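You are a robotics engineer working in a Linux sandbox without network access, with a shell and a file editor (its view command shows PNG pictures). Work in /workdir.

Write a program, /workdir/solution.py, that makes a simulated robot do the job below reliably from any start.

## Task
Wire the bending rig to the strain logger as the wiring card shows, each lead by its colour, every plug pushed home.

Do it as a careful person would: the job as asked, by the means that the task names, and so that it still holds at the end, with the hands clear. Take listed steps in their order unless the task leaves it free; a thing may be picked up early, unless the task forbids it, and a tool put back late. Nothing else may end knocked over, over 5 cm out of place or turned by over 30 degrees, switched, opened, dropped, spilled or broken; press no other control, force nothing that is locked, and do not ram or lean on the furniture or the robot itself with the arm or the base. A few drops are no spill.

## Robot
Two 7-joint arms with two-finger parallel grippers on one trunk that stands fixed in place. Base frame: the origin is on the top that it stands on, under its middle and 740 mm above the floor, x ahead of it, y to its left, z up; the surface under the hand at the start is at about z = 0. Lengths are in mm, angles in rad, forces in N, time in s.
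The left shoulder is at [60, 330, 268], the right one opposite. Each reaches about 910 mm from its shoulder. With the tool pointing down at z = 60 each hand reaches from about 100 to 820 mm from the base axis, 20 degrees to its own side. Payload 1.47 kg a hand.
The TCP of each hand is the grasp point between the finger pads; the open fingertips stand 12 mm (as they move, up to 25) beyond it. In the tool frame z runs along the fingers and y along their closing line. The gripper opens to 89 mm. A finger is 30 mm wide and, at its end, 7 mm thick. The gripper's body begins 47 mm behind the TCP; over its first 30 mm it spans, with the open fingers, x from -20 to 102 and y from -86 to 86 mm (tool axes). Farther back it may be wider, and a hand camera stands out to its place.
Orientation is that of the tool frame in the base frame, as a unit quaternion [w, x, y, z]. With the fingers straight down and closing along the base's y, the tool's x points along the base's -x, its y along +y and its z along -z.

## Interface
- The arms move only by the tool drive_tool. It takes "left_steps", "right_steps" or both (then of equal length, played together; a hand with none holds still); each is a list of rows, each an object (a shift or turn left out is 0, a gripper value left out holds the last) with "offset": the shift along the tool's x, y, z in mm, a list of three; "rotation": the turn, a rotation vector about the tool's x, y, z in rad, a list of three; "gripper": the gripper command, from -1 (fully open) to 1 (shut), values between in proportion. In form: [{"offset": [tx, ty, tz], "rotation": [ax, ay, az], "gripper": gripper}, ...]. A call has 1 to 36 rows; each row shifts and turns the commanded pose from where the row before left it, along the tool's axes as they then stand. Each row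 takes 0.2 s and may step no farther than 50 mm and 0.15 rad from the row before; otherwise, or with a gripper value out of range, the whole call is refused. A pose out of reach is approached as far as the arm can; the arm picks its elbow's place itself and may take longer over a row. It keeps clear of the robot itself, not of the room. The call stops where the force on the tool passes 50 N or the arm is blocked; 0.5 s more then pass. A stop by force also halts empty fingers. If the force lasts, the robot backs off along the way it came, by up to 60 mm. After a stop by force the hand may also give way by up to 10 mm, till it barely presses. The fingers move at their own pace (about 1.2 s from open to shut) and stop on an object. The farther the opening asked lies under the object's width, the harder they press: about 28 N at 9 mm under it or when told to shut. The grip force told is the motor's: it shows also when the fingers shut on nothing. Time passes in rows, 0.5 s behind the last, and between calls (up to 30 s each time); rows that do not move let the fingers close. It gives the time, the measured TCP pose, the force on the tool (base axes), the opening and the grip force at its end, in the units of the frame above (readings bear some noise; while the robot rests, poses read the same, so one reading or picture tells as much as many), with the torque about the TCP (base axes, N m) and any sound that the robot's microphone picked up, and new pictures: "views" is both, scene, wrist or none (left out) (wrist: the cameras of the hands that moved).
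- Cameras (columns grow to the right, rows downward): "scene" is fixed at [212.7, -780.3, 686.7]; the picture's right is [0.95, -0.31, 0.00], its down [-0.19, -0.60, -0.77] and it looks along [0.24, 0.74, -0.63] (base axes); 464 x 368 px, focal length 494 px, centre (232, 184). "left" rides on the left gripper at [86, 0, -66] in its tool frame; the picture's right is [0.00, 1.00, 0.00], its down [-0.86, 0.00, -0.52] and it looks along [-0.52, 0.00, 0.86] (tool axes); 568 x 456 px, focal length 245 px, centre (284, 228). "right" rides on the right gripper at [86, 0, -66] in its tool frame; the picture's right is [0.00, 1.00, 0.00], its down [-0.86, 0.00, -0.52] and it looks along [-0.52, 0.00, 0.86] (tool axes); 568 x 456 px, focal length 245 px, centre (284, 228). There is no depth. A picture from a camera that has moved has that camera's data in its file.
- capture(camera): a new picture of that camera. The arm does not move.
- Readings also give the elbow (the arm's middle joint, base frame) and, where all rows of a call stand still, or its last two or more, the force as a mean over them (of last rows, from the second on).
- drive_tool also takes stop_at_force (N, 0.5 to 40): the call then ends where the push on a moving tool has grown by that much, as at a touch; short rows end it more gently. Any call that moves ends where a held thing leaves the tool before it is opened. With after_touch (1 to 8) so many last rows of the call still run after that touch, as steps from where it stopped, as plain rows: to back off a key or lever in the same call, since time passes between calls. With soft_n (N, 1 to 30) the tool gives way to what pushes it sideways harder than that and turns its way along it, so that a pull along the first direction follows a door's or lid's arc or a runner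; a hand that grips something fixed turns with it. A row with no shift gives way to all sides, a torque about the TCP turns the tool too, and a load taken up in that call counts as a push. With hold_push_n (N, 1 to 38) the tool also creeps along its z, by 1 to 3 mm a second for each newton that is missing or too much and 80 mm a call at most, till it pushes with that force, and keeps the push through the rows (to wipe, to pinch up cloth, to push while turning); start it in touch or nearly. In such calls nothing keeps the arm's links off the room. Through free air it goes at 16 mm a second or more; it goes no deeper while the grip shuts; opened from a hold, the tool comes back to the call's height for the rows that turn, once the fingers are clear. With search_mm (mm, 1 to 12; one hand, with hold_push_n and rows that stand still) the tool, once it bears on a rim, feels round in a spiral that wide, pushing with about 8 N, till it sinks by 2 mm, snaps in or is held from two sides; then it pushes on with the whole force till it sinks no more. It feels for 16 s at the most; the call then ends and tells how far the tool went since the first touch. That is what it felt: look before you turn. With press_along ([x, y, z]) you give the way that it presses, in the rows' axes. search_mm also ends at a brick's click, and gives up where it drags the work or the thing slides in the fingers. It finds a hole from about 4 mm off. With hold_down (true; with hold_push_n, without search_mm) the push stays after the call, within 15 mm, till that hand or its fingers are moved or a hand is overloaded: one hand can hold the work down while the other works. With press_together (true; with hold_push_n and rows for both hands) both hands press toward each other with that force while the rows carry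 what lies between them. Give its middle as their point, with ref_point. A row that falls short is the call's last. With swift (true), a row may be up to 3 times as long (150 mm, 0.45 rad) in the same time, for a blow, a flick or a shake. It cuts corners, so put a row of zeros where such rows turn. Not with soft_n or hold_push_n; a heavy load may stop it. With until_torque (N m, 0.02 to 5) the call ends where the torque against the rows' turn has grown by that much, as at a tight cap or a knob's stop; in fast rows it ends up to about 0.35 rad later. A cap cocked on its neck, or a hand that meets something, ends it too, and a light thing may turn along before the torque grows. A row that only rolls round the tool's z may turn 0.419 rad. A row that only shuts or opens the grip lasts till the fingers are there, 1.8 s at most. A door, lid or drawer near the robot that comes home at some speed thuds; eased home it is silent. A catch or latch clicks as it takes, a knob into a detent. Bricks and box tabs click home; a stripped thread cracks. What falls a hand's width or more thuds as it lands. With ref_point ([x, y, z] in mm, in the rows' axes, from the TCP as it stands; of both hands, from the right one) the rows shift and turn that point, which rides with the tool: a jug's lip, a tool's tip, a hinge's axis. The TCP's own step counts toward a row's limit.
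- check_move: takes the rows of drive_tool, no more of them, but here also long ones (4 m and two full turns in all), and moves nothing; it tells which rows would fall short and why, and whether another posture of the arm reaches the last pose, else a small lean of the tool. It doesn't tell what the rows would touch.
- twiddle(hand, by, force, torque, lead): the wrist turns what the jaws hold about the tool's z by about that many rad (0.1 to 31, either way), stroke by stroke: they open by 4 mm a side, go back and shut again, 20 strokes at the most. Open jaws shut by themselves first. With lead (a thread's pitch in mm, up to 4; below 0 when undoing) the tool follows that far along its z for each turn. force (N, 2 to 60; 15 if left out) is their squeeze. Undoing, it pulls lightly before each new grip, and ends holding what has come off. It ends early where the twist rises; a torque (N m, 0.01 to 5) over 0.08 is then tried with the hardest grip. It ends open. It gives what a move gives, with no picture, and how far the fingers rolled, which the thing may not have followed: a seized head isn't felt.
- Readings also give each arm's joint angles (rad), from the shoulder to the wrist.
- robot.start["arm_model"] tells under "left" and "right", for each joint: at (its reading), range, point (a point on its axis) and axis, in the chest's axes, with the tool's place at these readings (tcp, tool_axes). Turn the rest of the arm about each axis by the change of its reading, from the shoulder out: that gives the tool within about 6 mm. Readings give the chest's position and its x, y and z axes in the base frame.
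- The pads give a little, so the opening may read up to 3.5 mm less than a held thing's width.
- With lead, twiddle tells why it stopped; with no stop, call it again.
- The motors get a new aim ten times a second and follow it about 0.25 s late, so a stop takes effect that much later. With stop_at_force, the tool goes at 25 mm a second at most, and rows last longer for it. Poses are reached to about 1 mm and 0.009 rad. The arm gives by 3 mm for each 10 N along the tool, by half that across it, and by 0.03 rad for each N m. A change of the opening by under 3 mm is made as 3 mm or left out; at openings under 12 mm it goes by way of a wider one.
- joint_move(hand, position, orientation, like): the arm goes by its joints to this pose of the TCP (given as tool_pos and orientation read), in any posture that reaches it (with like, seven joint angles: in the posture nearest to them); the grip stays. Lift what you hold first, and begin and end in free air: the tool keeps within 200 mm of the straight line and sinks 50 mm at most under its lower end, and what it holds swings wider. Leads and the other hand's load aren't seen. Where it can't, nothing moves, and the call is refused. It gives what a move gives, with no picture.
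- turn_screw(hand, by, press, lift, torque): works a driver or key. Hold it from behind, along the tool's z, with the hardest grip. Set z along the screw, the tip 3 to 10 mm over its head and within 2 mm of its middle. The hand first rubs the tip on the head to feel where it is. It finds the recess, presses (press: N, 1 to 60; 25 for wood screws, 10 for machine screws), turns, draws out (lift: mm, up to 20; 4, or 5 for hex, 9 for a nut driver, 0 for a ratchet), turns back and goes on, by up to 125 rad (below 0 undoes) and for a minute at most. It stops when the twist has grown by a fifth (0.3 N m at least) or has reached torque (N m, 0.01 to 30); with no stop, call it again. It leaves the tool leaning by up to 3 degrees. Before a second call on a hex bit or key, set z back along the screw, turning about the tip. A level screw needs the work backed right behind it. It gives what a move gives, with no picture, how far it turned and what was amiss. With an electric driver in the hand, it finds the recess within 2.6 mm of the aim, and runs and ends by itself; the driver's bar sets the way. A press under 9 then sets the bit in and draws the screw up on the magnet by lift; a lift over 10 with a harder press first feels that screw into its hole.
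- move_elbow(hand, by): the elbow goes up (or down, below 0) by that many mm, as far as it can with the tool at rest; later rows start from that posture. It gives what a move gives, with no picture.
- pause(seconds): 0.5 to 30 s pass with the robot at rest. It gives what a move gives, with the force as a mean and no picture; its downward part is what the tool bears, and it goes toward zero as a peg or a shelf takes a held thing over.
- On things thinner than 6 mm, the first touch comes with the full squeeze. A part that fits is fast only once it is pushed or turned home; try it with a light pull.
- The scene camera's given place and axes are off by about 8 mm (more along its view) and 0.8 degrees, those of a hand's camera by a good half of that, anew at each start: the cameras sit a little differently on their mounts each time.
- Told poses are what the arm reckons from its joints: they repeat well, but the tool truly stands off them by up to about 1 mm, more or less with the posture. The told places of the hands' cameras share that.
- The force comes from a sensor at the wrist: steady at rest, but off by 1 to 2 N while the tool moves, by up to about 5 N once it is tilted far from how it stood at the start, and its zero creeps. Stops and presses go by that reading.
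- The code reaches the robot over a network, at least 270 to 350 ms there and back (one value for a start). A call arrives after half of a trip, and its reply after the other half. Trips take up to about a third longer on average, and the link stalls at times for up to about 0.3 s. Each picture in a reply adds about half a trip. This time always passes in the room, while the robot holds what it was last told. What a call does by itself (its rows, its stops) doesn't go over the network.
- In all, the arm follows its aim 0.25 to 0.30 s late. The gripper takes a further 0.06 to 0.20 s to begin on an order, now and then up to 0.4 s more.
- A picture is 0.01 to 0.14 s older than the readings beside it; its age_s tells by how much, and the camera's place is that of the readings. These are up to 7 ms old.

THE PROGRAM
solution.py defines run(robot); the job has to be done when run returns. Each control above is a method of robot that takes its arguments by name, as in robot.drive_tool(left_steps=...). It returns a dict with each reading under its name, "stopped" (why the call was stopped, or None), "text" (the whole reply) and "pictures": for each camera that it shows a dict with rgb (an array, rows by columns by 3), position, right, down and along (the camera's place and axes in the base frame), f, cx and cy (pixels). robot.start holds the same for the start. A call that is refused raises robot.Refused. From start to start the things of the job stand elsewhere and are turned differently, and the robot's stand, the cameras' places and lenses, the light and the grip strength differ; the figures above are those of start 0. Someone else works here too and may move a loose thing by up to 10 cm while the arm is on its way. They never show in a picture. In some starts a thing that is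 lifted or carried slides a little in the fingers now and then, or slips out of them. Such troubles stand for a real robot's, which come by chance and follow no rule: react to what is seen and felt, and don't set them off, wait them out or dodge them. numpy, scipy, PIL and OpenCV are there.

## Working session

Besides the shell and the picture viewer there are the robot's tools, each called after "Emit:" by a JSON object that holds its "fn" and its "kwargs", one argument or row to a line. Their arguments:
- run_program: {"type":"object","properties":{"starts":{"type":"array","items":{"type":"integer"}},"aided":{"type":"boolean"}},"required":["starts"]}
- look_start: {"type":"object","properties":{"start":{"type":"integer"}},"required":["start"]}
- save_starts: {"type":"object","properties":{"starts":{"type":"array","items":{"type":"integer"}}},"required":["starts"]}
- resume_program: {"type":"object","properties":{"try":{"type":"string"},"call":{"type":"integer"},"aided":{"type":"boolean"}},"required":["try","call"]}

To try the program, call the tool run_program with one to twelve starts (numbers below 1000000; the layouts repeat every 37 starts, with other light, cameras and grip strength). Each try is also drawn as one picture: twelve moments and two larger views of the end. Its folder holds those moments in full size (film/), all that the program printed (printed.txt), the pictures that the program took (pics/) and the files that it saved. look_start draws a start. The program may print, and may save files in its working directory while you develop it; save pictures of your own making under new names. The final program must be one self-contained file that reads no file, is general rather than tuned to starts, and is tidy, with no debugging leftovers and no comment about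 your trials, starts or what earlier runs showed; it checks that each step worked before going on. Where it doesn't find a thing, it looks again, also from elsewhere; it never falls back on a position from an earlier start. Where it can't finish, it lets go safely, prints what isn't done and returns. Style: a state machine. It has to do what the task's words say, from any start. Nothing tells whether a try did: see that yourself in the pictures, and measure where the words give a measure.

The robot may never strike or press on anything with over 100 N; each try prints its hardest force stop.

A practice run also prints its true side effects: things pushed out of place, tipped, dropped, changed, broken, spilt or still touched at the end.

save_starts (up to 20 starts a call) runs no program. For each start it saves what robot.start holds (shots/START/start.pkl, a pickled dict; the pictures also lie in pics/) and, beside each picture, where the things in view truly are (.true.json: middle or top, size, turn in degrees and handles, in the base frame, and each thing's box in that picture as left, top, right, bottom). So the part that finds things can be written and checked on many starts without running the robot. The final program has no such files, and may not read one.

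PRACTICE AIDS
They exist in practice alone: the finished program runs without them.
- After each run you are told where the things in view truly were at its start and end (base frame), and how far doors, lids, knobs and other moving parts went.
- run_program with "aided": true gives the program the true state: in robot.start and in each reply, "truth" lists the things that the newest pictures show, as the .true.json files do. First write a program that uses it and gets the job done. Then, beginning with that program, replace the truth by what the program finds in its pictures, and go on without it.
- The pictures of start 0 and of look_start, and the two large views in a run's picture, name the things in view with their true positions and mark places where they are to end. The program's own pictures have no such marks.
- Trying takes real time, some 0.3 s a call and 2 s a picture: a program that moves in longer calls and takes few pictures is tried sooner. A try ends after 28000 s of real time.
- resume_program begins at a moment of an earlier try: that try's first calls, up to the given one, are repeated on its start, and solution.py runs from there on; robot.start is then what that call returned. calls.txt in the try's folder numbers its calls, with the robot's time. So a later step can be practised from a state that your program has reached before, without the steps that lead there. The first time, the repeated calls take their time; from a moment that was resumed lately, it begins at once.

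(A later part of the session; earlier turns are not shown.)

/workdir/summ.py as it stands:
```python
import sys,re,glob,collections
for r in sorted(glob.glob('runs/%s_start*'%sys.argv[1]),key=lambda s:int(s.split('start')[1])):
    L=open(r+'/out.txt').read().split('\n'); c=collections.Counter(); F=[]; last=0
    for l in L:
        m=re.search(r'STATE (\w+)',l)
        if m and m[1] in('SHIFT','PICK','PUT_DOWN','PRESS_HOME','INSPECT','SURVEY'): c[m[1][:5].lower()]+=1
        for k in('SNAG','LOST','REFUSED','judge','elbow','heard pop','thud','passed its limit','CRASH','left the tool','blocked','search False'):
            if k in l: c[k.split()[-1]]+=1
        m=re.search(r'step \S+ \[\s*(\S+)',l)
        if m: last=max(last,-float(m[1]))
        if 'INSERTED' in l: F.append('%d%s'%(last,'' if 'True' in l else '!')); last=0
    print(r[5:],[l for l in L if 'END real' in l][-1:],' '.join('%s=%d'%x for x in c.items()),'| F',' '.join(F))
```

Emit:
{"fn": "run_program", "kwargs": {
  "starts": [2,3,4,6,7,9,10,11,13,14],
  "aided": true
}}

```text
start 2: the program ran to its end; ended at 1204 s after 611 calls; force stops 0; side effects: none; picture: runs/020_start2/film.png
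truly, at the start (base frame, mm): green lead middle [397.0, 78.0, 3.0]; green plug middle [380.0, 340.0, 7.0], turned -177.0 degrees; green plug middle [419.0, -184.0, 7.0], turned 1.0 degrees; red lead middle [187.0, -49.0, 3.0]; red plug middle [200.0, 216.0, 7.0], turned -3.0 degrees; red plug middle [174.0, -313.0, 7.0], turned -4.0 degrees; yellow lead middle [417.0, -1.0, 4.0]; yellow plug middle [408.0, 250.0, 7.0], turned 28.0 degrees; yellow plug middle [399.0, -260.0, 7.0], turned -177.0 degrees; blue lead middle [319.0, -43.0, 3.0]; blue plug middle [308.0, 221.0, 7.0], turned 2.0 degrees; blue plug middle [327.0, -308.0, 7.0], turned -178.0 degrees; white lead middle [367.0, 8.0, 3.0]; white plug middle [366.0, 273.0, 7.0], turned -180.0 degrees; white plug middle [366.0, -257.0, 7.0], turned -180.0 degrees; orange lead middle [275.0, -75.0, 3.0]
truly, at the end (base frame, mm): green lead middle [337.0, 55.0, 16.0]; green plug middle [429.0, 259.0, 40.0], turned 113.0 degrees; green plug middle [440.0, -101.0, 40.0], turned -66.0 degrees; red lead middle [314.0, 66.0, 18.0]; red plug middle [440.0, 216.0, 40.0], turned 103.0 degrees; red plug middle [435.0, -57.0, 40.0], turned 97.0 degrees; yellow lead middle [352.0, -19.0, 17.0]; yellow plug middle [450.0, 173.0, 40.0], turned -74.0 degrees; yellow plug middle [449.0, -188.0, 40.0], turned -87.0 degrees; blue lead middle [332.0, 3.0, 17.0]; blue plug middle [462.0, 131.0, 40.0], turned 93.0 degrees; blue plug middle [444.0, -144.0, 40.0], turned 104.0 degrees; white lead middle [362.0, -94.0, 21.0]; white plug middle [472.0, 88.0, 40.0], turned 42.0 degrees; white plug middle [457.0, -276.0, 40.0], turned 98.0 degrees; orange lead middle [344.0, -102.0, 20.0]

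start 3: the program ran to its end; ended at 1667 s after 796 calls; force stops 1, the hardest at 50 N; side effects: none; picture: runs/020_start3/film.png
truly, at the start (base frame, mm): green lead middle [371.0, -7.0, 3.0]; green plug middle [373.0, 258.0, 7.0], turned -1.0 degrees; green plug middle [368.0, -272.0, 7.0], turned -1.0 degrees; red lead middle [178.0, 181.0, 3.0]; red plug middle [178.0, 446.0, 7.0], turned 0.0 degrees; red plug middle [180.0, -84.0, 7.0], turned -1.0 degrees; yellow lead middle [350.0, 100.0, 3.0]; yellow plug middle [350.0, 365.0, 7.0], turned -180.0 degrees; yellow plug middle [350.0, -165.0, 7.0], turned 0.0 degrees; blue lead middle [255.0, 91.0, 3.0]; blue plug middle [258.0, 356.0, 7.0], turned -1.0 degrees; blue plug middle [250.0, -174.0, 7.0], turned 179.0 degrees; white lead middle [315.0, 60.0, 3.0]; white plug middle [320.0, 325.0, 7.0], turned 180.0 degrees; white plug middle [308.0, -205.0, 7.0], turned 179.0 degrees; orange lead middle [195.0, 28.0, 3.0]
truly, at the end (base frame, mm): green lead middle [315.0, 212.0, 17.0]; green plug middle [417.0, 378.0, 40.0], turned 87.0 degrees; green plug middle [409.0, 13.0, 41.0], turned 36.0 degrees; red lead middle [295.0, 202.0, 19.0]; red plug middle [418.0, 334.0, 40.0], turned -82.0 degrees; red plug middle [421.0, 56.0, 40.0], turned -105.0 degrees; yellow lead middle [358.0, 114.0, 26.0]; yellow plug middle [419.0, 290.0, 40.0], turned 91.0 degrees; yellow plug middle [393.0, -72.0, 40.0], turned 77.0 degrees; blue lead middle [287.0, 119.0, 17.0]; blue plug middle [421.0, 246.0, 40.0], turned 83.0 degrees; blue plug middle [402.0, -30.0, 40.0], turned 28.0 degrees; white lead middle [295.0, 33.0, 15.0]; white plug middle [422.0, 202.0, 40.0], turned 85.0 degrees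; white plug middle [374.0, -159.0, 40.0], turned 81.0 degrees; orange lead middle [278.0, 37.0, 17.0]
Not done: the green lead is not home in socket 2 of the logger.

start 4: the program ran to its end; ended at 1025 s after 500 calls; force stops 1, the hardest at 50 N; side effects: none; picture: runs/020_start4/film.png
truly, at the start (base frame, mm): green lead middle [337.0, -133.0, 3.0]; green plug middle [332.0, 132.0, 7.0], turned 1.0 degrees; green plug middle [342.0, -398.0, 7.0], turned 1.0 degrees; red lead middle [246.0, 18.0, 3.0]; red plug middle [272.0, 282.0, 7.0], turned -5.0 degrees; red plug middle [205.0, -243.0, 7.0], turned 167.0 degrees; yellow lead middle [435.0, 15.0, 3.0]; yellow plug middle [438.0, 280.0, 7.0], turned 180.0 degrees; yellow plug middle [433.0, -250.0, 7.0], turned -1.0 degrees; blue lead middle [314.0, -41.0, 3.0]; blue plug middle [317.0, 224.0, 7.0], turned -1.0 degrees; blue plug middle [307.0, -306.0, 7.0], turned 179.0 degrees; white lead middle [403.0, -179.0, 3.0]; white plug middle [373.0, 84.0, 7.0], turned -173.0 degrees; white plug middle [433.0, -443.0, 7.0], turned -173.0 degrees; orange lead middle [212.0, -105.0, 3.0]
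truly, at the end (base frame, mm): green lead middle [368.0, 40.0, 17.0]; green plug middle [485.0, 222.0, 40.0], turned -83.0 degrees; green plug middle [451.0, -145.0, 40.0], turned -94.0 degrees; red lead middle [347.0, 38.0, 20.0]; red plug middle [487.0, 178.0, 40.0], turned 92.0 degrees; red plug middle [451.0, -101.0, 40.0], turned 91.0 degrees; yellow lead middle [370.0, -45.0, 16.0]; yellow plug middle [488.0, 134.0, 40.0], turned -65.0 degrees; yellow plug middle [452.0, -233.0, 40.0], turned -94.0 degrees; blue lead middle [348.0, -44.0, 17.0]; blue plug middle [488.0, 90.0, 40.0], turned -87.0 degrees; blue plug middle [452.0, -189.0, 40.0], turned -91.0 degrees; white lead middle [370.0, -134.0, 19.0]; white plug middle [488.0, 46.0, 40.0], turned -87.0 degrees; white plug middle [454.0, -321.0, 40.0], turned -95.0 degrees; orange lead middle [348.0, -131.0, 20.0]

start 6: the program ran to its end; ended at 1331 s after 651 calls; force stops 0; side effects: none; picture: runs/020_start6/film.png
truly, at the start (base frame, mm): green lead middle [282.0, -112.0, 3.0]; green plug middle [282.0, 153.0, 7.0], turned 0.0 degrees; green plug middle [282.0, -377.0, 7.0], turned -1.0 degrees; red lead middle [167.0, -138.0, 3.0]; red plug middle [156.0, 127.0, 7.0], turned 2.0 degrees; red plug middle [178.0, -403.0, 7.0], turned 1.0 degrees; yellow lead middle [371.0, -116.0, 3.0]; yellow plug middle [378.0, 149.0, 7.0], turned 179.0 degrees; yellow plug middle [364.0, -380.0, 7.0], turned -2.0 degrees; blue lead middle [330.0, -206.0, 3.0]; blue plug middle [366.0, 56.0, 7.0], turned -7.0 degrees; blue plug middle [291.0, -468.0, 7.0], turned 172.0 degrees; white lead middle [336.0, -35.0, 4.0]; white plug middle [337.0, 228.0, 7.0], turned 177.0 degrees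; white plug middle [383.0, -293.0, 7.0], turned 18.0 degrees; orange lead middle [219.0, -111.0, 3.0]
truly, at the end (base frame, mm): green lead middle [292.0, -19.0, 17.0]; green plug middle [399.0, 170.0, 40.0], turned -79.0 degrees; green plug middle [398.0, -180.0, 40.0], turned -103.0 degrees; red lead middle [276.0, -7.0, 19.0]; red plug middle [405.0, 127.0, 40.0], turned 86.0 degrees; red plug middle [401.0, -137.0, 40.0], turned 176.0 degrees; yellow lead middle [294.0, -93.0, 17.0]; yellow plug middle [413.0, 83.0, 40.0], turned -76.0 degrees; yellow plug middle [391.0, -268.0, 40.0], turned 116.0 degrees; blue lead middle [287.0, -64.0, 18.0]; blue plug middle [420.0, 40.0, 40.0], turned 96.0 degrees; blue plug middle [395.0, -224.0, 40.0], turned -105.0 degrees; white lead middle [297.0, -176.0, 18.0]; white plug middle [427.0, -4.0, 40.0], turned -76.0 degrees; white plug middle [384.0, -356.0, 40.0], turned 96.0 degrees; orange lead middle [284.0, -173.0, 19.0]

start 7: the program ran to its end; ended at 1227 s after 586 calls; force stops 0; side effects: none; picture: runs/020_start7/film.png
truly, at the start (base frame, mm): green lead middle [302.0, -45.0, 4.0]; green plug middle [409.0, 184.0, 7.0], turned 133.0 degrees; green plug middle [269.0, -305.0, 7.0], turned -5.0 degrees; red lead middle [253.0, 125.0, 3.0]; red plug middle [273.0, 389.0, 7.0], turned -4.0 degrees; red plug middle [233.0, -139.0, 7.0], turned -14.0 degrees; yellow lead middle [424.0, -60.0, 3.0]; yellow plug middle [481.0, 197.0, 7.0], turned 160.0 degrees; yellow plug middle [395.0, -323.0, 7.0], turned -6.0 degrees; blue lead middle [313.0, 94.0, 3.0]; blue plug middle [317.0, 359.0, 7.0], turned -1.0 degrees; blue plug middle [305.0, -170.0, 7.0], turned 179.0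 degrees; white lead middle [434.0, 155.0, 3.0]; white plug middle [496.0, 413.0, 7.0], turned 167.0 degrees; white plug middle [373.0, -103.0, 7.0], turned 167.0 degrees; orange lead middle [213.0, -16.0, 3.0]
truly, at the end (base frame, mm): green lead middle [349.0, 155.0, 16.0]; green plug middle [476.0, 324.0, 40.0], turned 92.0 degrees; green plug middle [433.0, -27.0, 40.0], turned 87.0 degrees; red lead middle [346.0, 135.0, 17.0]; red plug middle [479.0, 280.0, 40.0], turned 90.0 degrees; red plug middle [437.0, 17.0, 40.0], turned 93.0 degrees; yellow lead middle [348.0, 69.0, 16.0]; yellow plug middle [481.0, 236.0, 40.0], turned 86.0 degrees; yellow plug middle [426.0, -115.0, 40.0], turned 94.0 degrees; blue lead middle [341.0, 48.0, 17.0]; blue plug middle [484.0, 192.0, 40.0], turned 12.0 degrees; blue plug middle [430.0, -71.0, 40.0], turned 130.0 degrees; white lead middle [346.0, -10.0, 24.0]; white plug middle [486.0, 148.0, 40.0], turned 96.0 degrees; white plug middle [418.0, -202.0, 40.0], turned 83.0 degrees; orange lead middle [339.0, 13.0, 25.0]

start 9: the program ran to its end; ended at 986 s after 482 calls; force stops 0; side effects: none; picture: runs/020_start9/film.png
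truly, at the start (base frame, mm): green lead middle [368.0, -74.0, 6.0]; green plug middle [336.0, 189.0, 7.0], turned -176.0 degrees; green plug middle [417.0, -334.0, 7.0], turned 6.0 degrees; red lead middle [260.0, 110.0, 4.0]; red plug middle [319.0, 366.0, 7.0], turned -10.0 degrees; red plug middle [172.0, -138.0, 7.0], turned 161.0 degrees; yellow lead middle [402.0, 70.0, 3.0]; yellow plug middle [403.0, 335.0, 7.0], turned -180.0 degrees; yellow plug middle [402.0, -195.0, 7.0], turned 0.0 degrees; blue lead middle [230.0, -59.0, 5.0]; blue plug middle [171.0, 186.0, 7.0], turned -13.0 degrees; blue plug middle [269.0, -306.0, 7.0], turned 167.0 degrees; white lead middle [353.0, 44.0, 3.0]; white plug middle [372.0, 305.0, 7.0], turned -179.0 degrees; white plug middle [352.0, -213.0, 7.0], turned 22.0 degrees; orange lead middle [232.0, 42.0, 3.0]
truly, at the end (base frame, mm): green lead middle [364.0, 140.0, 19.0]; green plug middle [471.0, 326.0, 40.0], turned 78.0 degrees; green plug middle [452.0, -35.0, 40.0], turned -102.0 degrees; red lead middle [339.0, 158.0, 18.0]; red plug middle [467.0, 283.0, 40.0], turned -91.0 degrees; red plug middle [457.0, 9.0, 40.0], turned -96.0 degrees; yellow lead middle [353.0, 66.0, 15.0]; yellow plug middle [462.0, 239.0, 40.0], turned 80.0 degrees; yellow plug middle [444.0, -122.0, 40.0], turned -98.0 degrees; blue lead middle [329.0, 66.0, 19.0]; blue plug middle [457.0, 195.0, 40.0], turned -98.0 degrees; blue plug middle [448.0, -78.0, 40.0], turned -92.0 degrees; white lead middle [354.0, -8.0, 19.0]; white plug middle [453.0, 152.0, 40.0], turned 76.0 degrees; white plug middle [438.0, -210.0, 40.0], turned -100.0 degrees; orange lead middle [321.0, -20.0, 19.0]

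start 10: the program ran to its end; ended at 1165 s after 588 calls; force stops 0; side effects: none; picture: runs/020_start10/film.png
truly, at the start (base frame, mm): green lead middle [332.0, -10.0, 4.0]; green plug middle [332.0, 255.0, 7.0], turned 180.0 degrees; green plug middle [331.0, -275.0, 7.0], turned -2.0 degrees; red lead middle [149.0, -92.0, 3.0]; red plug middle [191.0, -354.0, 7.0], turned 8.0 degrees; yellow lead middle [406.0, -10.0, 3.0]; yellow plug middle [412.0, 255.0, 7.0], turned 179.0 degrees; yellow plug middle [402.0, -275.0, 7.0], turned -1.0 degrees; blue lead middle [336.0, 94.0, 3.0]; blue plug middle [384.0, 349.0, 7.0], turned -1.0 degrees; blue plug middle [293.0, -158.0, 7.0], turned -169.0 degrees; white lead middle [365.0, 8.0, 5.0]; white plug middle [302.0, 255.0, 8.0], turned 18.0 degrees; white plug middle [369.0, -256.0, 7.0], turned -180.0 degrees; orange lead middle [213.0, -47.0, 3.0]; orange plug middle [198.0, 218.0, 7.0], turned -171.0 degrees
truly, at the end (base frame, mm): green lead middle [332.0, 85.0, 19.0]; green plug middle [428.0, 274.0, 40.0], turned 98.0 degrees; green plug middle [453.0, -75.0, 40.0], turned 90.0 degrees; red lead middle [318.0, 93.0, 20.0]; red plug middle [436.0, 231.0, 40.0], turned 92.0 degrees; red plug middle [454.0, -31.0, 40.0], turned -28.0 degrees; yellow lead middle [339.0, 5.0, 16.0]; yellow plug middle [441.0, 187.0, 40.0], turned -79.0 degrees; yellow plug middle [450.0, -163.0, 40.0], turned -93.0 degrees; blue lead middle [334.0, 35.0, 19.0]; blue plug middle [449.0, 144.0, 40.0], turned 71.0 degrees; blue plug middle [450.0, -119.0, 40.0], turned -167.0 degrees; white lead middle [342.0, -80.0, 18.0]; white plug middle [455.0, 100.0, 40.0], turned -80.0 degrees;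 white plug middle [447.0, -251.0, 40.0], turned -95.0 degrees; orange lead middle [327.0, -76.0, 19.0]

start 11: the program ran to its end; ended at 1129 s after 553 calls; force stops 0; side effects: none; picture: runs/020_start11/film.png
truly, at the start (base frame, mm): green lead middle [348.0, 41.0, 4.0]; green plug middle [331.0, 306.0, 7.0], turned -175.0 degrees; green plug middle [383.0, -221.0, 7.0], turned 12.0 degrees; red lead middle [210.0, 48.0, 5.0]; red plug middle [175.0, -214.0, 7.0], turned 172.0 degrees; yellow lead middle [359.0, -71.0, 3.0]; yellow plug middle [369.0, 192.0, 7.0], turned 180.0 degrees; yellow plug middle [364.0, -333.0, 7.0], turned 9.0 degrees; blue lead middle [264.0, -27.0, 3.0]; blue plug middle [262.0, 238.0, 7.0], turned 0.0 degrees; blue plug middle [264.0, -292.0, 7.0], turned -180.0 degrees; white lead middle [315.0, -32.0, 3.0]; white plug middle [317.0, 233.0, 7.0], turned -180.0 degrees; white plug middle [313.0, -297.0, 7.0], turned 180.0 degrees; orange lead middle [187.0, -70.0, 5.0]; orange plug middle [191.0, -327.0, 7.0], turned 168.0 degrees
truly, at the end (base frame, mm): green lead middle [307.0, 33.0, 18.0]; green plug middle [401.0, 220.0, 40.0], turned -95.0 degrees; green plug middle [407.0, -152.0, 40.0], turned -85.0 degrees; red lead middle [280.0, 30.0, 18.0]; red plug middle [399.0, 176.0, 40.0], turned -93.0 degrees; red plug middle [404.0, -108.0, 40.0], turned -86.0 degrees; yellow lead middle [310.0, -56.0, 17.0]; yellow plug middle [397.0, 132.0, 40.0], turned 84.0 degrees; yellow plug middle [412.0, -239.0, 40.0], turned 99.0 degrees; blue lead middle [281.0, -62.0, 17.0]; blue plug middle [394.0, 88.0, 40.0], turned 76.0 degrees; blue plug middle [410.0, -196.0, 40.0], turned 99.0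 degrees; white lead middle [309.0, -144.0, 16.0]; white plug middle [390.0, 44.0, 40.0], turned 82.0 degrees; white plug middle [418.0, -327.0, 40.0], turned 95.0 degrees; orange lead middle [283.0, -141.0, 17.0]

start 13: the program ran to its end; ended at 1430 s after 728 calls; force stops 0; side effects: bl orange lead is still touched; picture: runs/020_start13/film.png
truly, at the start (base frame, mm): green lead middle [237.0, -133.0, 3.0]; green plug middle [243.0, 132.0, 7.0], turned -1.0 degrees; green plug middle [232.0, -398.0, 7.0], turned -2.0 degrees; red lead middle [148.0, 38.0, 5.0]; red plug middle [224.0, 292.0, 7.0], turned -17.0 degrees; yellow lead middle [318.0, -154.0, 3.0]; yellow plug middle [301.0, 111.0, 7.0], turned -176.0 degrees; yellow plug middle [337.0, -418.0, 7.0], turned 4.0 degrees; blue lead middle [217.0, -47.0, 3.0]; blue plug middle [220.0, 217.0, 7.0], turned -3.0 degrees; blue plug middle [213.0, -312.0, 7.0], turned 179.0 degrees; white lead middle [272.0, -22.0, 3.0]; white plug middle [283.0, 243.0, 7.0], turned 178.0 degrees; white plug middle [260.0, -286.0, 7.0], turned 178.0 degrees; orange lead middle [168.0, -107.0, 5.0]; orange plug middle [166.0, 158.0, 7.0], turned 0.0 degrees
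truly, at the end (base frame, mm): green lead middle [236.0, 25.0, 20.0]; green plug middle [320.0, 224.0, 40.0], turned 85.0 degrees; green plug middle [348.0, -140.0, 40.0], turned 94.0 degrees; red lead middle [150.0, 38.0, 4.0]; red plug middle [225.0, 292.0, 7.0], turned -17.0 degrees; yellow lead middle [236.0, -43.0, 17.0]; yellow plug middle [346.0, -228.0, 40.0], turned -93.0 degrees; blue lead middle [217.0, -34.0, 16.0]; blue plug middle [347.0, -184.0, 40.0], turned 91.0 degrees; white lead middle [314.0, 153.0, 3.0]; white plug middle [372.0, 410.0, 7.0], turned 161.0 degrees; white plug middle [276.0, -110.0, 7.0], turned -8.0 degrees; orange lead middle [121.0, -177.0, 4.0]; orange plug middle [154.0, 82.0, 7.0], turned 165.0 degrees; orange plug middle [161.0, -433.0, 7.0], turned 20.0 degrees; strain logger middle [420.0, -207.0, 55.0], turned -91.0 degrees
Not done: the red lead is not home in socket 2 of the rig.
Not done: the red lead is not home in socket 1 of the logger.
Not done: the white lead is not home in socket 5 of the rig.
Not done: the white lead is not home in socket 6 of the logger.
Not done: the orange lead is not home in socket 6 of the rig.
Not done: the orange lead is not home in socket 5 of the logger.

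start 14: the program ran to its end; ended at 1047 s after 488 calls; force stops 0; side effects: none; picture: runs/020_start14/film.png
truly, at the start (base frame, mm): green lead middle [332.0, -12.0, 3.0]; green plug middle [332.0, 253.0, 7.0], turned 0.0 degrees; green plug middle [332.0, -277.0, 7.0], turned -1.0 degrees; red lead middle [157.0, -69.0, 3.0]; red plug middle [174.0, -333.0, 7.0], turned 3.0 degrees; yellow lead middle [399.0, 0.0, 3.0]; yellow plug middle [400.0, 265.0, 7.0], turned -180.0 degrees; yellow plug middle [400.0, -265.0, 7.0], turned 0.0 degrees; blue lead middle [336.0, -102.0, 4.0]; blue plug middle [310.0, 159.0, 7.0], turned -3.0 degrees; blue plug middle [365.0, -365.0, 7.0], turned -174.0 degrees; white lead middle [367.0, 8.0, 3.0]; white plug middle [368.0, 273.0, 7.0], turned 180.0 degrees; white plug middle [368.0, -257.0, 7.0], turned 0.0 degrees; orange lead middle [264.0, -38.0, 3.0]; orange plug middle [245.0, 227.0, 7.0], turned -170.0 degrees
truly, at the end (base frame, mm): green lead middle [332.0, 58.0, 18.0]; green plug middle [429.0, 254.0, 40.0], turned 90.0 degrees; green plug middle [434.0, -110.0, 40.0], turned 120.0 degrees; red lead middle [309.0, 68.0, 19.0]; red plug middle [433.0, 210.0, 40.0], turned -84.0 degrees; red plug middle [433.0, -65.0, 40.0], turned -79.0 degrees; yellow lead middle [334.0, -18.0, 19.0]; yellow plug middle [436.0, 166.0, 40.0], turned 93.0 degrees; yellow plug middle [436.0, -198.0, 40.0], turned 93.0 degrees; blue lead middle [330.0, -23.0, 21.0]; blue plug middle [441.0, 122.0, 40.0], turned -83.0 degrees; blue plug middle [435.0, -154.0, 40.0], turned -91.0 degrees; white lead middle [339.0, -98.0, 16.0]; white plug middle [444.0, 78.0, 40.0], turned 91.0 degrees; white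 plug middle [437.0, -285.0, 40.0], turned 92.0 degrees; orange lead middle [318.0, -102.0, 18.0]
```

```bash
cd /workdir && ls && wc -l parts/*.py && python3 summ.py 020
```

```text
ana.py
ba1.py
build.sh
dset.py
ed.py
exlib.py
ik.py
lg.sh
lint.py
mkexp.py
mont.py
parts
pics
pv.py
runs
shifts.py
shots
solution.py
start0
summ.py
t_card.py
t_det.py
t_held.py
t_held2.py
t_held3.py
t_held4.py
t_insp.py
t_plan.py
t_show.py
tmp
top.py
  179 parts/10_geometry.py
  266 parts/20_view.py
  232 parts/30_plugs.py
   93 parts/40_card.py
  290 parts/45_bench.py
  147 parts/50_arms.py
  611 parts/60_job.py
   49 parts/dev_collect.py
   26 parts/dev_ins.py
   17 parts/dev_ins2.py
   22 parts/dev_reach.py
   43 parts/dev_rec.py
 1975 total
020_start2 ['[611 1203] END real 1795 cpu 44'] surve=15 shift=7 pick=6 press=5 inspe=2 judge=1 | F 19 17 23 0 16 15 20 10 22! 23! 22! 17
020_start3 ['[796 1666] END real 2812 cpu 46'] surve=15 elbow=6 shift=7 pick=6 limit=1 press=11 inspe=2 judge=2 | F 19 5! 31! 19! 31! 22! 40 26! 39 3! 28 19!
020_start4 ['[500 1024] END real 1469 cpu 38'] surve=13 shift=6 pick=6 press=2 elbow=4 limit=1 inspe=1 | F 21 0 21 4! 14 15 11! 13 19 20 16 0
020_start6 ['[651 1331] END real 1917 cpu 47'] surve=16 shift=9 pick=6 press=4 False=1 inspe=1 | F 15 22! 19 24! 24 20 0 24! 13 20 14 19!
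020_start7 ['[586 1227] END real 1845 cpu 49'] surve=15 shift=8 pick=6 press=4 inspe=1 | F 0 0 27! 18 15 22! 24! 18 17 17! 10 0
020_start9 ['[482 986] END real 1478 cpu 29'] surve=9 shift=2 pick=6 press=5 inspe=1 | F 10 0 22! 21 22! 15 18 20 22! 13 23! 25!
020_start10 ['[588 1165] END real 1625 cpu 48'] surve=13 shift=6 pick=6 press=4 inspe=1 | F 0 0 21 18 26! 23! 17 4! 17 12 12 15!
020_start11 ['[553 1129] END real 1585 cpu 40'] surve=13 shift=6 pick=6 press=4 elbow=2 inspe=1 | F 11 16 10 22! 24 10 9 12 19 4! 22! 4!
020_start13 ['[728 1430] END real 1836 cpu 73'] surve=39 shift=15 elbow=8 pick=5 press=3 SNAG=2 tool=1 | F 15 23! 23! 5! 17 10
020_start14 ['[488 1047] END real 1473 cpu 37'] surve=12 shift=5 pick=6 press=2 elbow=2 False=1 inspe=1 | F 22 8 15 18 0 18 16 10 19 5! 11 20!
```

```bash
cd /workdir && cat parts/60_job.py | sed -n 1,420p
```

```text
# ---------------------------------------------------------------- the job

# Viewpoints of a hand: x, y toward its own side, z, yaw toward its own side and lean in degrees.
SEARCH_POINTS = ((300, 180, 220, 0, 25), (250, 140, 260, 0, 30), (340, 280, 240, 5, 25), (380, 120, 240, 0, 30))
SURVEY_POINTS = ((370, 200, 285, 0, -15), (320, 380, 250, 90, -10), (320, 200, 250, 80, -10), (300, 160, 230, 0, 8))
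# The same, but x and y count from the middle of the instrument's front.
CALIBRATION_POINTS = ((-110, 0, 170, 0, 20), (-75, 55, 110, -8, 30), (-80, -55, 110, 0, 30), (-110, -10, 125, 60, 15),
                      (-90, -100, 125, 45, 10), (-90, 0, 100, 30, 3), (-70, 20, 110, 0, 4))

SNAG_FORCE = 9.0
HOME_GAP = 1.7          # a plug that shows more of its pin is not home
MOST_SETBACKS = 12      # for each lead
MOST_INTERRUPTIONS = 20


class State(Enum):
    FIND_INSTRUMENTS = auto()
    READ_CARD = auto()
    SURVEY = auto()
    CHOOSE = auto()
    SHIFT = auto()
    PICK = auto()
    CARRY = auto()
    INSERT = auto()
    PRESS_HOME = auto()
    PUT_DOWN = auto()
    INSPECT = auto()
    RECOVER = auto()
    FINISH = auto()


def viewpoint(hand, x, y, z, yaw, lean, instrument=None):
    side = SIDE[hand]
    if instrument is None:
        return Pose(np.array([x, side * y, z], float), tool_axes(side * deg(yaw), deg(lean)))
    return Pose(instrument.point(x, side * y, z), tool_axes(instrument.yaw + side * deg(yaw), deg(lean)))


class Job:
    """Each state is the method of its name, which returns the next state."""

    def __init__(self, robot):
        self.robot = robot
        self.arms = Arms(robot)
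        self.bench = Bench()
        self.chosen = []
        self.held = {}
        self.setbacks = Counter()
        self.colour = None      # of the lead in work
        self.awkward = None     # the end whose plug is being shifted
        self.shifts = Counter()
        self.interruptions = 0
        self.phantoms = []

    def run(self):
        state = State.FIND_INSTRUMENTS
        while state and self.interruptions <= MOST_INTERRUPTIONS + 5:
            trace('STATE', state.name)
            try:
                state = getattr(self, state.name.lower())()
            except (Interrupted, self.robot.Refused):
                self.interruptions += 1
                state = State.RECOVER
        self.report()

    # ------------------------------------------------------------ getting about

    def route(self, hand, goal, lowest=CRUISE_HEIGHT):
        """Up, across and down to goal, as high as it takes to pass over what stands between."""
        start = self.arms.pose(hand)
        opening, margin = (14, 25) if hand in self.held else (30, 12)
        half_turn = turn((wrist_turn(hand, goal.yaw) - wrist_turn(hand, start.yaw)) / 2 * UP)
        for floor in np.arange(lowest, 330, 15):
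            up, over = (pose.at_height(max(pose.pos[2], floor)) for pose in (start, goal))
            half = Pose(up.pos, half_turn @ up.axes).steps_to(Pose(over.pos, half_turn.T @ over.axes), 999, 9, 2)[0]
            if all(self.bench.clearance(pose, opening) > margin
                   for pose in [up, *up.steps_to(half, 20), *half.steps_to(over, 20)]):
                break
        return [up, half, over, goal]

    def travel(self, goals, openings=None):
        self.arms.move({hand: self.route(hand, goal) for hand, goal in goals.items()}, openings=openings)

    def haul(self, goals, lowest=CRUISE_HEIGHT):
        """Travels with a lead: slowly, and no farther if its cord catches."""
        self.arms.move({hand: self.route(hand, goal, lowest) for hand, goal in goals.items()}, stop_at_force=SNAG_FORCE)

    def make_room(self, hand, poses):
        """Takes the other hand aside if it is near where this one will work."""
        other = OTHER[hand]
        needed = max(SIDE[other] * pose.pos[1] for pose in poses) + 300
        if other not in self.held and SIDE[other] * self.arms.pose(other).pos[1] < needed:
            aside = np.clip(needed + 30, 300, 640)
            self.travel({other: viewpoint(other, 420 - 0.3 * aside, aside, 300, 20, 0)})

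    def clear_above(self, pose):
        while self.bench.clearance(pose, 30) < 14:
            pose = pose.shifted(5 * UP)
        return pose

    def look_from(self, hand, pose, opening=20):
        self.make_room(hand, [pose])
        self.travel({hand: self.clear_above(pose)}, {hand: opening})
        return self.arms.look(hand)

    def let_go(self, hand, opening):
        self.held.pop(hand, None)
        self.arms.grip(hand, opening)
        self.arms.move({hand: [self.arms.pose(hand).shifted(45 * UP)]}, 15)

    def rise(self, hand):
        """Draws an empty hand slowly up. A cord that has caught on the fingers is given slack till it comes off."""
        arms, low = self.arms, self.arms.pose(hand)
        for opening in (0, 50, 0):
            if low.pos[2] > 220 or not arms.feel(hand, arms.pose(hand).at_height(230), gently=0):
                return
            slack = 40 * unit(arms.force(hand) * FLAT)
            trace('HOOKED', hand, arms.pose(hand).pos, arms.force(hand))
            arms.feel(hand, self.clear_above(arms.pose(hand).shifted(slack).at_height(60)), gently=0, force=SNAG_FORCE)
            arms.grip(hand, opening)

    # ------------------------------------------------------------ the instruments and the card

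    def find_instruments(self):
        for hand in HANDS:
            if self.arms.readings[hand + "_joint angles"][6] > 0:
                self.arms.unwind(hand, viewpoint(hand, 330, 220, 320, 0, 0))
        greenness = {}
        for hand in HANDS:
            for point in SEARCH_POINTS:
                view = self.look_from(hand, viewpoint(hand, *point), FULL_OPENING)
                places = [place for rings, place in socket_rows(view) if rings.min() > 0.2 and SIDE[hand] * place[1] > 0]
                if places:
                    self.bench.instruments[hand] = Instrument("logger", places[0])
                    greenness[hand] = front_greenness(view, places[0])
                    break
            else:
                return State.FINISH
        self.bench.instruments[max(greenness, key=greenness.get)].kind = "rig"
        for hand in HANDS:
            self.calibrate_hand(hand)
        return State.READ_CARD

    def calibrate_hand(self, hand):
        """Finds how the hand's camera sits, and where its instrument stands, from several views of the rings."""
        instrument, views, seen, miss = self.bench.instruments[hand], [], [], np.inf
        for point in CALIBRATION_POINTS:
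            pose = self.clear_above(viewpoint(hand, *point, instrument))
            if self.arms.reaches(hand, self.route(hand, pose)):
                views.append(self.look_from(hand, pose))
                seen += ring_sightings(views[-1], instrument, range(SOCKETS), 12)
                if seen:
                    self.arms.mounts[hand], instrument.place, miss = calibrate(seen, instrument, self.arms.mounts[hand])
        trace('cal', hand, len(views), len(seen), miss, self.arms.mounts[hand] * [1, 1, 1, 57, 57, 57], instrument.place * [1, 1, 57.3])
        if len(seen) < 12 or miss > 0.8:
            raise Interrupted("the sockets were not seen well")
        instrument.labels = label_pictures(views, instrument)

    def locate(self, view, instrument):
        free = self.bench.free_sockets(instrument)
        return track(view, instrument, free) or relocate(view, instrument, free)

    def check_instruments(self):
        """Looks for an instrument anew if none of the latest views shows it in its place."""
        for hand, instrument in self.bench.instruments.items():
            if not self.bench.in_place(instrument):
                for point in SEARCH_POINTS:
                    if self.locate(self.look_from(hand, viewpoint(hand, *point), FULL_OPENING), instrument):
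                        break
                trace('PIC relocated', hand, instrument.place * [1, 1, 57.3])

    def read_card(self):
        """Reads the card from one place after another till two readings agree."""
        instruments = self.bench.instruments
        hand = next(hand for hand in HANDS if instruments[hand].kind == "logger")
        x, y = min(instruments[hand].place[0] + 70, 450), SIDE[hand] * instruments[hand].place[1]
        readings = []
        for back, aside, z, lean in ((40, 0, 330, 45), (0, 0, 340, 45), (0, -70, 380, 40), (20, 70, 380, 40),
                                     (80, 0, 330, 48), (40, -200, 360, 42), (40, -300, 360, 42)):
            view = self.look_from(hand, viewpoint(hand, x - back, y + aside, z, 0, lean), FULL_OPENING)
            wiring, sureness = card_wiring(view, instruments.values())
            trace('PIC card', sureness)
            if sureness > 0.012:
                if wiring in readings:
                    self.bench.ends = [End(colour, instrument, sockets[instrument.kind], side)
                                       for colour, sockets in wiring.items() for side, instrument in instruments.items()]
                    trace('wiring', [(e.colour[0], e.socket) for e in self.bench.ends], dev_save(self))
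                    return State.SURVEY
                readings.append(wiring)
        return State.FINISH

    # ------------------------------------------------------------ finding and choosing plugs

    def open_ends(self):
        return [end for end in self.bench.ends if not end.socketed and self.setbacks[end.colour] < MOST_SETBACKS]

    def survey(self):
        """Looks for the loose plugs from two places, and from further ones while any is missing."""
        wanted = Counter(end.colour for end in self.open_ends())
        if not wanted:
            return State.INSPECT
        self.bench.views, sighted = [], {colour: [] for colour in wanted}
        for number, point in enumerate(SURVEY_POINTS):
            self.travel({hand: viewpoint(hand, *point) for hand in HANDS}, dict.fromkeys(HANDS, 20))
            for hand in HANDS:
                self.arms.raise_elbow(hand)
                view = self.arms.look(hand)
                trace('PIC survey')
                self.bench.views.append(view)
                for colour in wanted:
                    sighted[colour] += lying_plugs(view, colour, self.bench.solids(), view.pos, 380)
            best = {colour: self.likeliest(sighted[colour])[:count] for colour, count in wanted.items()}
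            if number and all(len(best[colour]) == wanted[colour] and best[colour][-1].score > 0.62 for colour in wanted):
                break
        self.check_instruments()
        for colour, plugs in best.items():
            ends = [end for end in self.open_ends() if end.colour == colour]
            for end in ends:
                end.plug = max(plugs, key=lambda plug: SIDE[end.hand] * plug.along(60)[1], default=None)
                if end.plug and len(plugs) < len(ends) and SIDE[end.hand] * end.plug.along(60)[1] < 0:
                    end.plug = None
            trace('seen', colour, [e.plug and (*e.plug.centre[:2].round().astype(int).tolist(), round(e.plug.yaw * 57.3), round(e.plug.score * 100)) for e in ends])
        return State.CHOOSE

    def likeliest(self, plugs):
        """The distinct plugs among these sightings; those count less where the fingers found none."""
        def credit(plug):
            return plug.score - 0.08 * sum(np.linalg.norm(plug.centre - spot) < 12 for spot in self.phantoms)

        return distinct(sorted((plug for plug in plugs if plug.score > 0.45), key=credit, reverse=True))

    def choose(self):
        """Takes a lead near the instruments next, if it can be one that will not hang over loose plugs."""
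        bench = self.bench
        lying = [end for end in self.open_ends() if end.plug]
        if not lying:
            return State.INSPECT
        self.colour = min(lying, key=lambda end: bench.instrument_distance(end.plug.centre)
                          + 80 * len(bench.covered_by(end.colour))
                          + 40 * self.setbacks[end.colour] - 250 * (end.colour == self.colour)).colour
        trace('lead', self.colour, 'covers', [(e.colour, e.hand) for e in bench.covered_by(self.colour)])
        for end in bench.covered_by(self.colour):
            if end in lying and self.shifts[end] < 2 and self.plan_shift(end):
                return State.SHIFT
        grasps = []
        for end in (end for end in lying if end.colour == self.colour):
            grasp = self.first_in_reach(bench.barrel_grasps(end))
            trace('choose', end.colour, end.hand, grasp and (grasp.hand, grasp.opening, round(float(grasp.cost), 2)), bench.instrument_distance(end.plug.centre))
            if not (grasp and grasp.cost < 1 + self.shifts[end]) and self.plan_shift(end):
                return State.SHIFT
            grasps += [grasp] if grasp else []
        if not grasps:
            self.setbacks[self.colour] += 4
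            self.colour = None
            return State.SURVEY
        apart = sum(SIDE[grasp.hand] * grasp.pose.pos[1] for grasp in grasps)
        self.chosen = grasps if apart > 280 and all(grasp.hand == grasp.end.hand for grasp in grasps) else grasps[:1]
        return State.PICK

    def hover(self, grasp):
        return self.clear_above(grasp.pose.shifted(70 * UP))

    def first_in_reach(self, grasps):
        return next((grasp for grasp in grasps[:8]
                     if self.arms.reaches(grasp.hand, [*self.route(grasp.hand, self.hover(grasp)), grasp.pose])), None)

    def best_shift(self, grasp):
        return self.bench.best_shift(grasp, self.awkward, self.bench.arches(*{self.colour} - {self.awkward.colour}))

    def plan_shift(self, end):
        """Chooses a grasp on an awkward plug, its cord or the lead's other plug to move it by; False if none will do."""
        bench, partner = self.bench, self.bench.partner(end)
        self.awkward = end
        choices = bench.end_grasps(end), bench.cord_grasps(end), bench.end_grasps(partner) if partner.plug else []
        costs = {grasp: grasp.cost + (grasp.end is partner) + self.best_shift(grasp)[1] / 30
                 for grasp in filter(None, map(self.first_in_reach, choices))}
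        trace('shift options', end.colour, end.hand, [(g.kind, g.end.hand[0], g.hand[0], round(float(g.cost), 1), round(float(c), 1)) for g, c in costs.items()])
        self.chosen = sorted((grasp for grasp in costs if np.isfinite(costs[grasp])), key=costs.get)[:1]
        return bool(self.chosen)

    # ------------------------------------------------------------ taking hold

    def approach(self):
        if len(self.chosen) == 1:
            self.make_room(self.chosen[0].hand, [self.chosen[0].pose])
        self.travel({grasp.hand: self.hover(grasp) for grasp in self.chosen},
                    {grasp.hand: grasp.opening for grasp in self.chosen})

    def look_closer(self, grasp):
        """The grasp, corrected by a look from just above; None if the plug is not there any more."""
        end, view = grasp.end, self.arms.look(grasp.hand)
        plugs = [plug for plug in lying_plugs(view, end.colour, self.bench.solids(), end.plug.centre, 50)
                 if plug.score > 0.42]
        trace('PIC close', end.colour, grasp.hand, [((p.centre - end.plug.centre)[:2], round(wrap(p.yaw - end.plug.yaw) * 57), round(p.score * 100)) for p in plugs[:2]])
        if not plugs:
            self.phantoms.append(end.plug.centre)
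            return None
        end.plug = max(plugs, key=lambda plug: plug.score - 0.004 * np.linalg.norm(plug.along(15) - end.plug.along(15)))
        self.bench.views.append(view)
        options = self.bench.barrel_grasps(end) if grasp.kind == "barrel" else self.bench.end_grasps(end)
        return next((option for option in options if option.hand == grasp.hand
                     and abs(wrap(option.pose.yaw - grasp.pose.yaw)) < deg(40)), None)

    def take(self, grasp):
        """Feels its way down and shuts the fingers; True if they then hold what they should, just off the table."""
        arms, hand, width = self.arms, grasp.hand, GRIP_WIDTH[grasp.kind]
        arms.move({hand: [self.hover(grasp)]}, 15, {hand: grasp.opening})
        touched = arms.feel(hand, grasp.pose.shifted(-4 * UP), gently=14)
        trace('down', grasp.end.colour, hand, grasp.kind, 'cost', grasp.cost, 'touched', touched, 'off', arms.pose(hand).pos - grasp.pose.pos, arms.force(hand))
        if arms.pose(hand).pos[2] - grasp.pose.pos[2] < {"barrel": 4.0, "ends": 7.0, "cord": 2.0}[grasp.kind]:
            arms.move({hand: [arms.pose(hand).shifted(0.8 * touched * UP)]})
            gap = arms.grip(hand, width - 4 if grasp.kind == "ends" else 0)
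            trace('gap', gap, arms.force(hand), arms.pose(hand).pos[2])
            if max(width - 3, 1.2) < gap < width + 1.3:
                pose, plug = arms.pose(hand), grasp.end.plug
                grasp.plug = Plug(pose.to_tool(plug.centre) * [1, 0, 1], unit(plug.axis @ pose.axes * [1, 0, 1]))
                grasp.pose, self.held[hand] = pose, grasp
                arms.move({hand: [pose.shifted(7 * UP)]}, 4)
                return True
        self.let_go(hand, grasp.opening)
        self.rise(hand)
        return False

    def note_miss(self, grasp):
        self.bench.missed.append(grasp)
        self.setbacks[grasp.end.colour] += 1

    def shift(self):
        """Moves a plug that can't be taken by its barrel, or would be in the way, to a better place."""
        self.approach()
        arms, grasp, end = self.arms, self.chosen[0], self.awkward
        hand = grasp.hand
        if grasp.kind == "ends":
            grasp = self.look_closer(grasp)
        if not grasp or not self.take(grasp):
            self.note_miss(self.chosen[0])
            return State.SURVEY
        self.shifts[end] += 1
        self.setbacks[end.colour] += self.shifts[end] > 1
        move = self.best_shift(grasp)[0]
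        lift = (55 if self.bench.crosses_arch(grasp, move) else 14) * UP
        trace('shift by', move, 'from', grasp.pose.pos, 'lift', lift[2])
        self.make_room(hand, [grasp.pose.shifted(move)])
        if (arms.feel(hand, grasp.pose.shifted(lift), gently=0, force=6)
                or arms.feel(hand, grasp.pose.shifted(move + lift), gently=0, force=6)):
            trace('CAUGHT', arms.pose(hand).pos, arms.force(hand))
            arms.move({hand: arms.pose(hand).steps_to(grasp.pose.shifted(7 * UP), 30)[:1]}, 10)
        self.set_down(grasp)
        return State.SURVEY

    def set_down(self, grasp):
        """Lowers what is held straight to the table and leaves it there."""
        self.arms.feel(grasp.hand, self.arms.pose(grasp.hand).at_height(grasp.pose.pos[2] + 1), gently=8)
        self.let_go(grasp.hand, grasp.opening)
        self.rise(grasp.hand)

    def pick(self):
        """Takes both plugs of a lead before lifting either, so that neither is dragged about."""
        self.approach()
        for planned in self.chosen:
            grasp = self.look_closer(planned)
            if not grasp or not self.take(grasp):
                self.note_miss(planned)
                for other in list(self.held.values()):
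                    self.set_down(other)
                return State.SURVEY
        return State.CARRY

    # ------------------------------------------------------------ plugging in

    def forget_lost(self):
        for hand, grasp in list(self.held.items()):
            if self.arms.opening(hand) < GRIP_WIDTH[grasp.kind] - 3:
                trace('LOST', hand, grasp.end.colour, self.arms.opening(hand))
                self.setbacks[grasp.end.colour] += 1
                self.let_go(hand, 26)

    def before_socket(self, grasp, distance):
        seat = grasp.end.seat()
        return grasp.pose_for(seat.along(BARREL_END - PIN_TIP - distance), seat.yaw, grasp.tilt)

    def over_socket(self, grasp):
        return self.clear_above(self.before_socket(grasp, 30).at_height(CRUISE_HEIGHT))

    def choose_tilt(self, grasp):
        """Takes the best tilt with which the arm gets to the socket and away again."""
        tilts = self.bench.tilts(grasp.end, grasp.hand)
        for grasp.tilt in [*tilts[:3], tilts[0]]:
            home = self.before_socket(grasp, BARREL_END - PIN_TIP)
            if self.arms.reaches(grasp.hand, [*self.route(grasp.hand, self.over_socket(grasp)), home, home.shifted(60 * UP)]):
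                break
        trace('tilt', grasp.end.colour, grasp.hand, np.degrees(grasp.tilt), np.degrees(tilts[:3]))

    def unfinished(self):
        """The plugs that are in their sockets but not home."""
        return [end for end in self.bench.ends
                if end.socketed and not end.home and self.setbacks[end.colour] < MOST_SETBACKS + 4]

    def carry(self):
        """Brings what is held over its socket; a second hand waits aside if the sockets are close."""
        self.forget_lost()
        if not self.held:
            return State.PRESS_HOME if self.unfinished() else State.SURVEY
        for grasp in self.held.values():
            if grasp.tilt is None:
                self.choose_tilt(grasp)
        goals = {hand: self.over_socket(grasp) for hand, grasp in self.held.items()}
        first = next(iter(goals))
        if len(goals) == 2:
            second = goals[OTHER[first]]
            lacking = max(250 - (goals["left"].pos - goals["right"].pos)[1], 0)
            goals[OTHER[first]] = self.clear_above(second.shifted(-SIDE[first] * lacking * leftward(second.yaw)))
        else:
            self.make_room(first, goals.values())
        try:
            self.haul(goals)
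        except Interrupted:
            trace('SNAG', [self.arms.force(h) for h in goals], [self.arms.pose(h).pos for h in goals])
```

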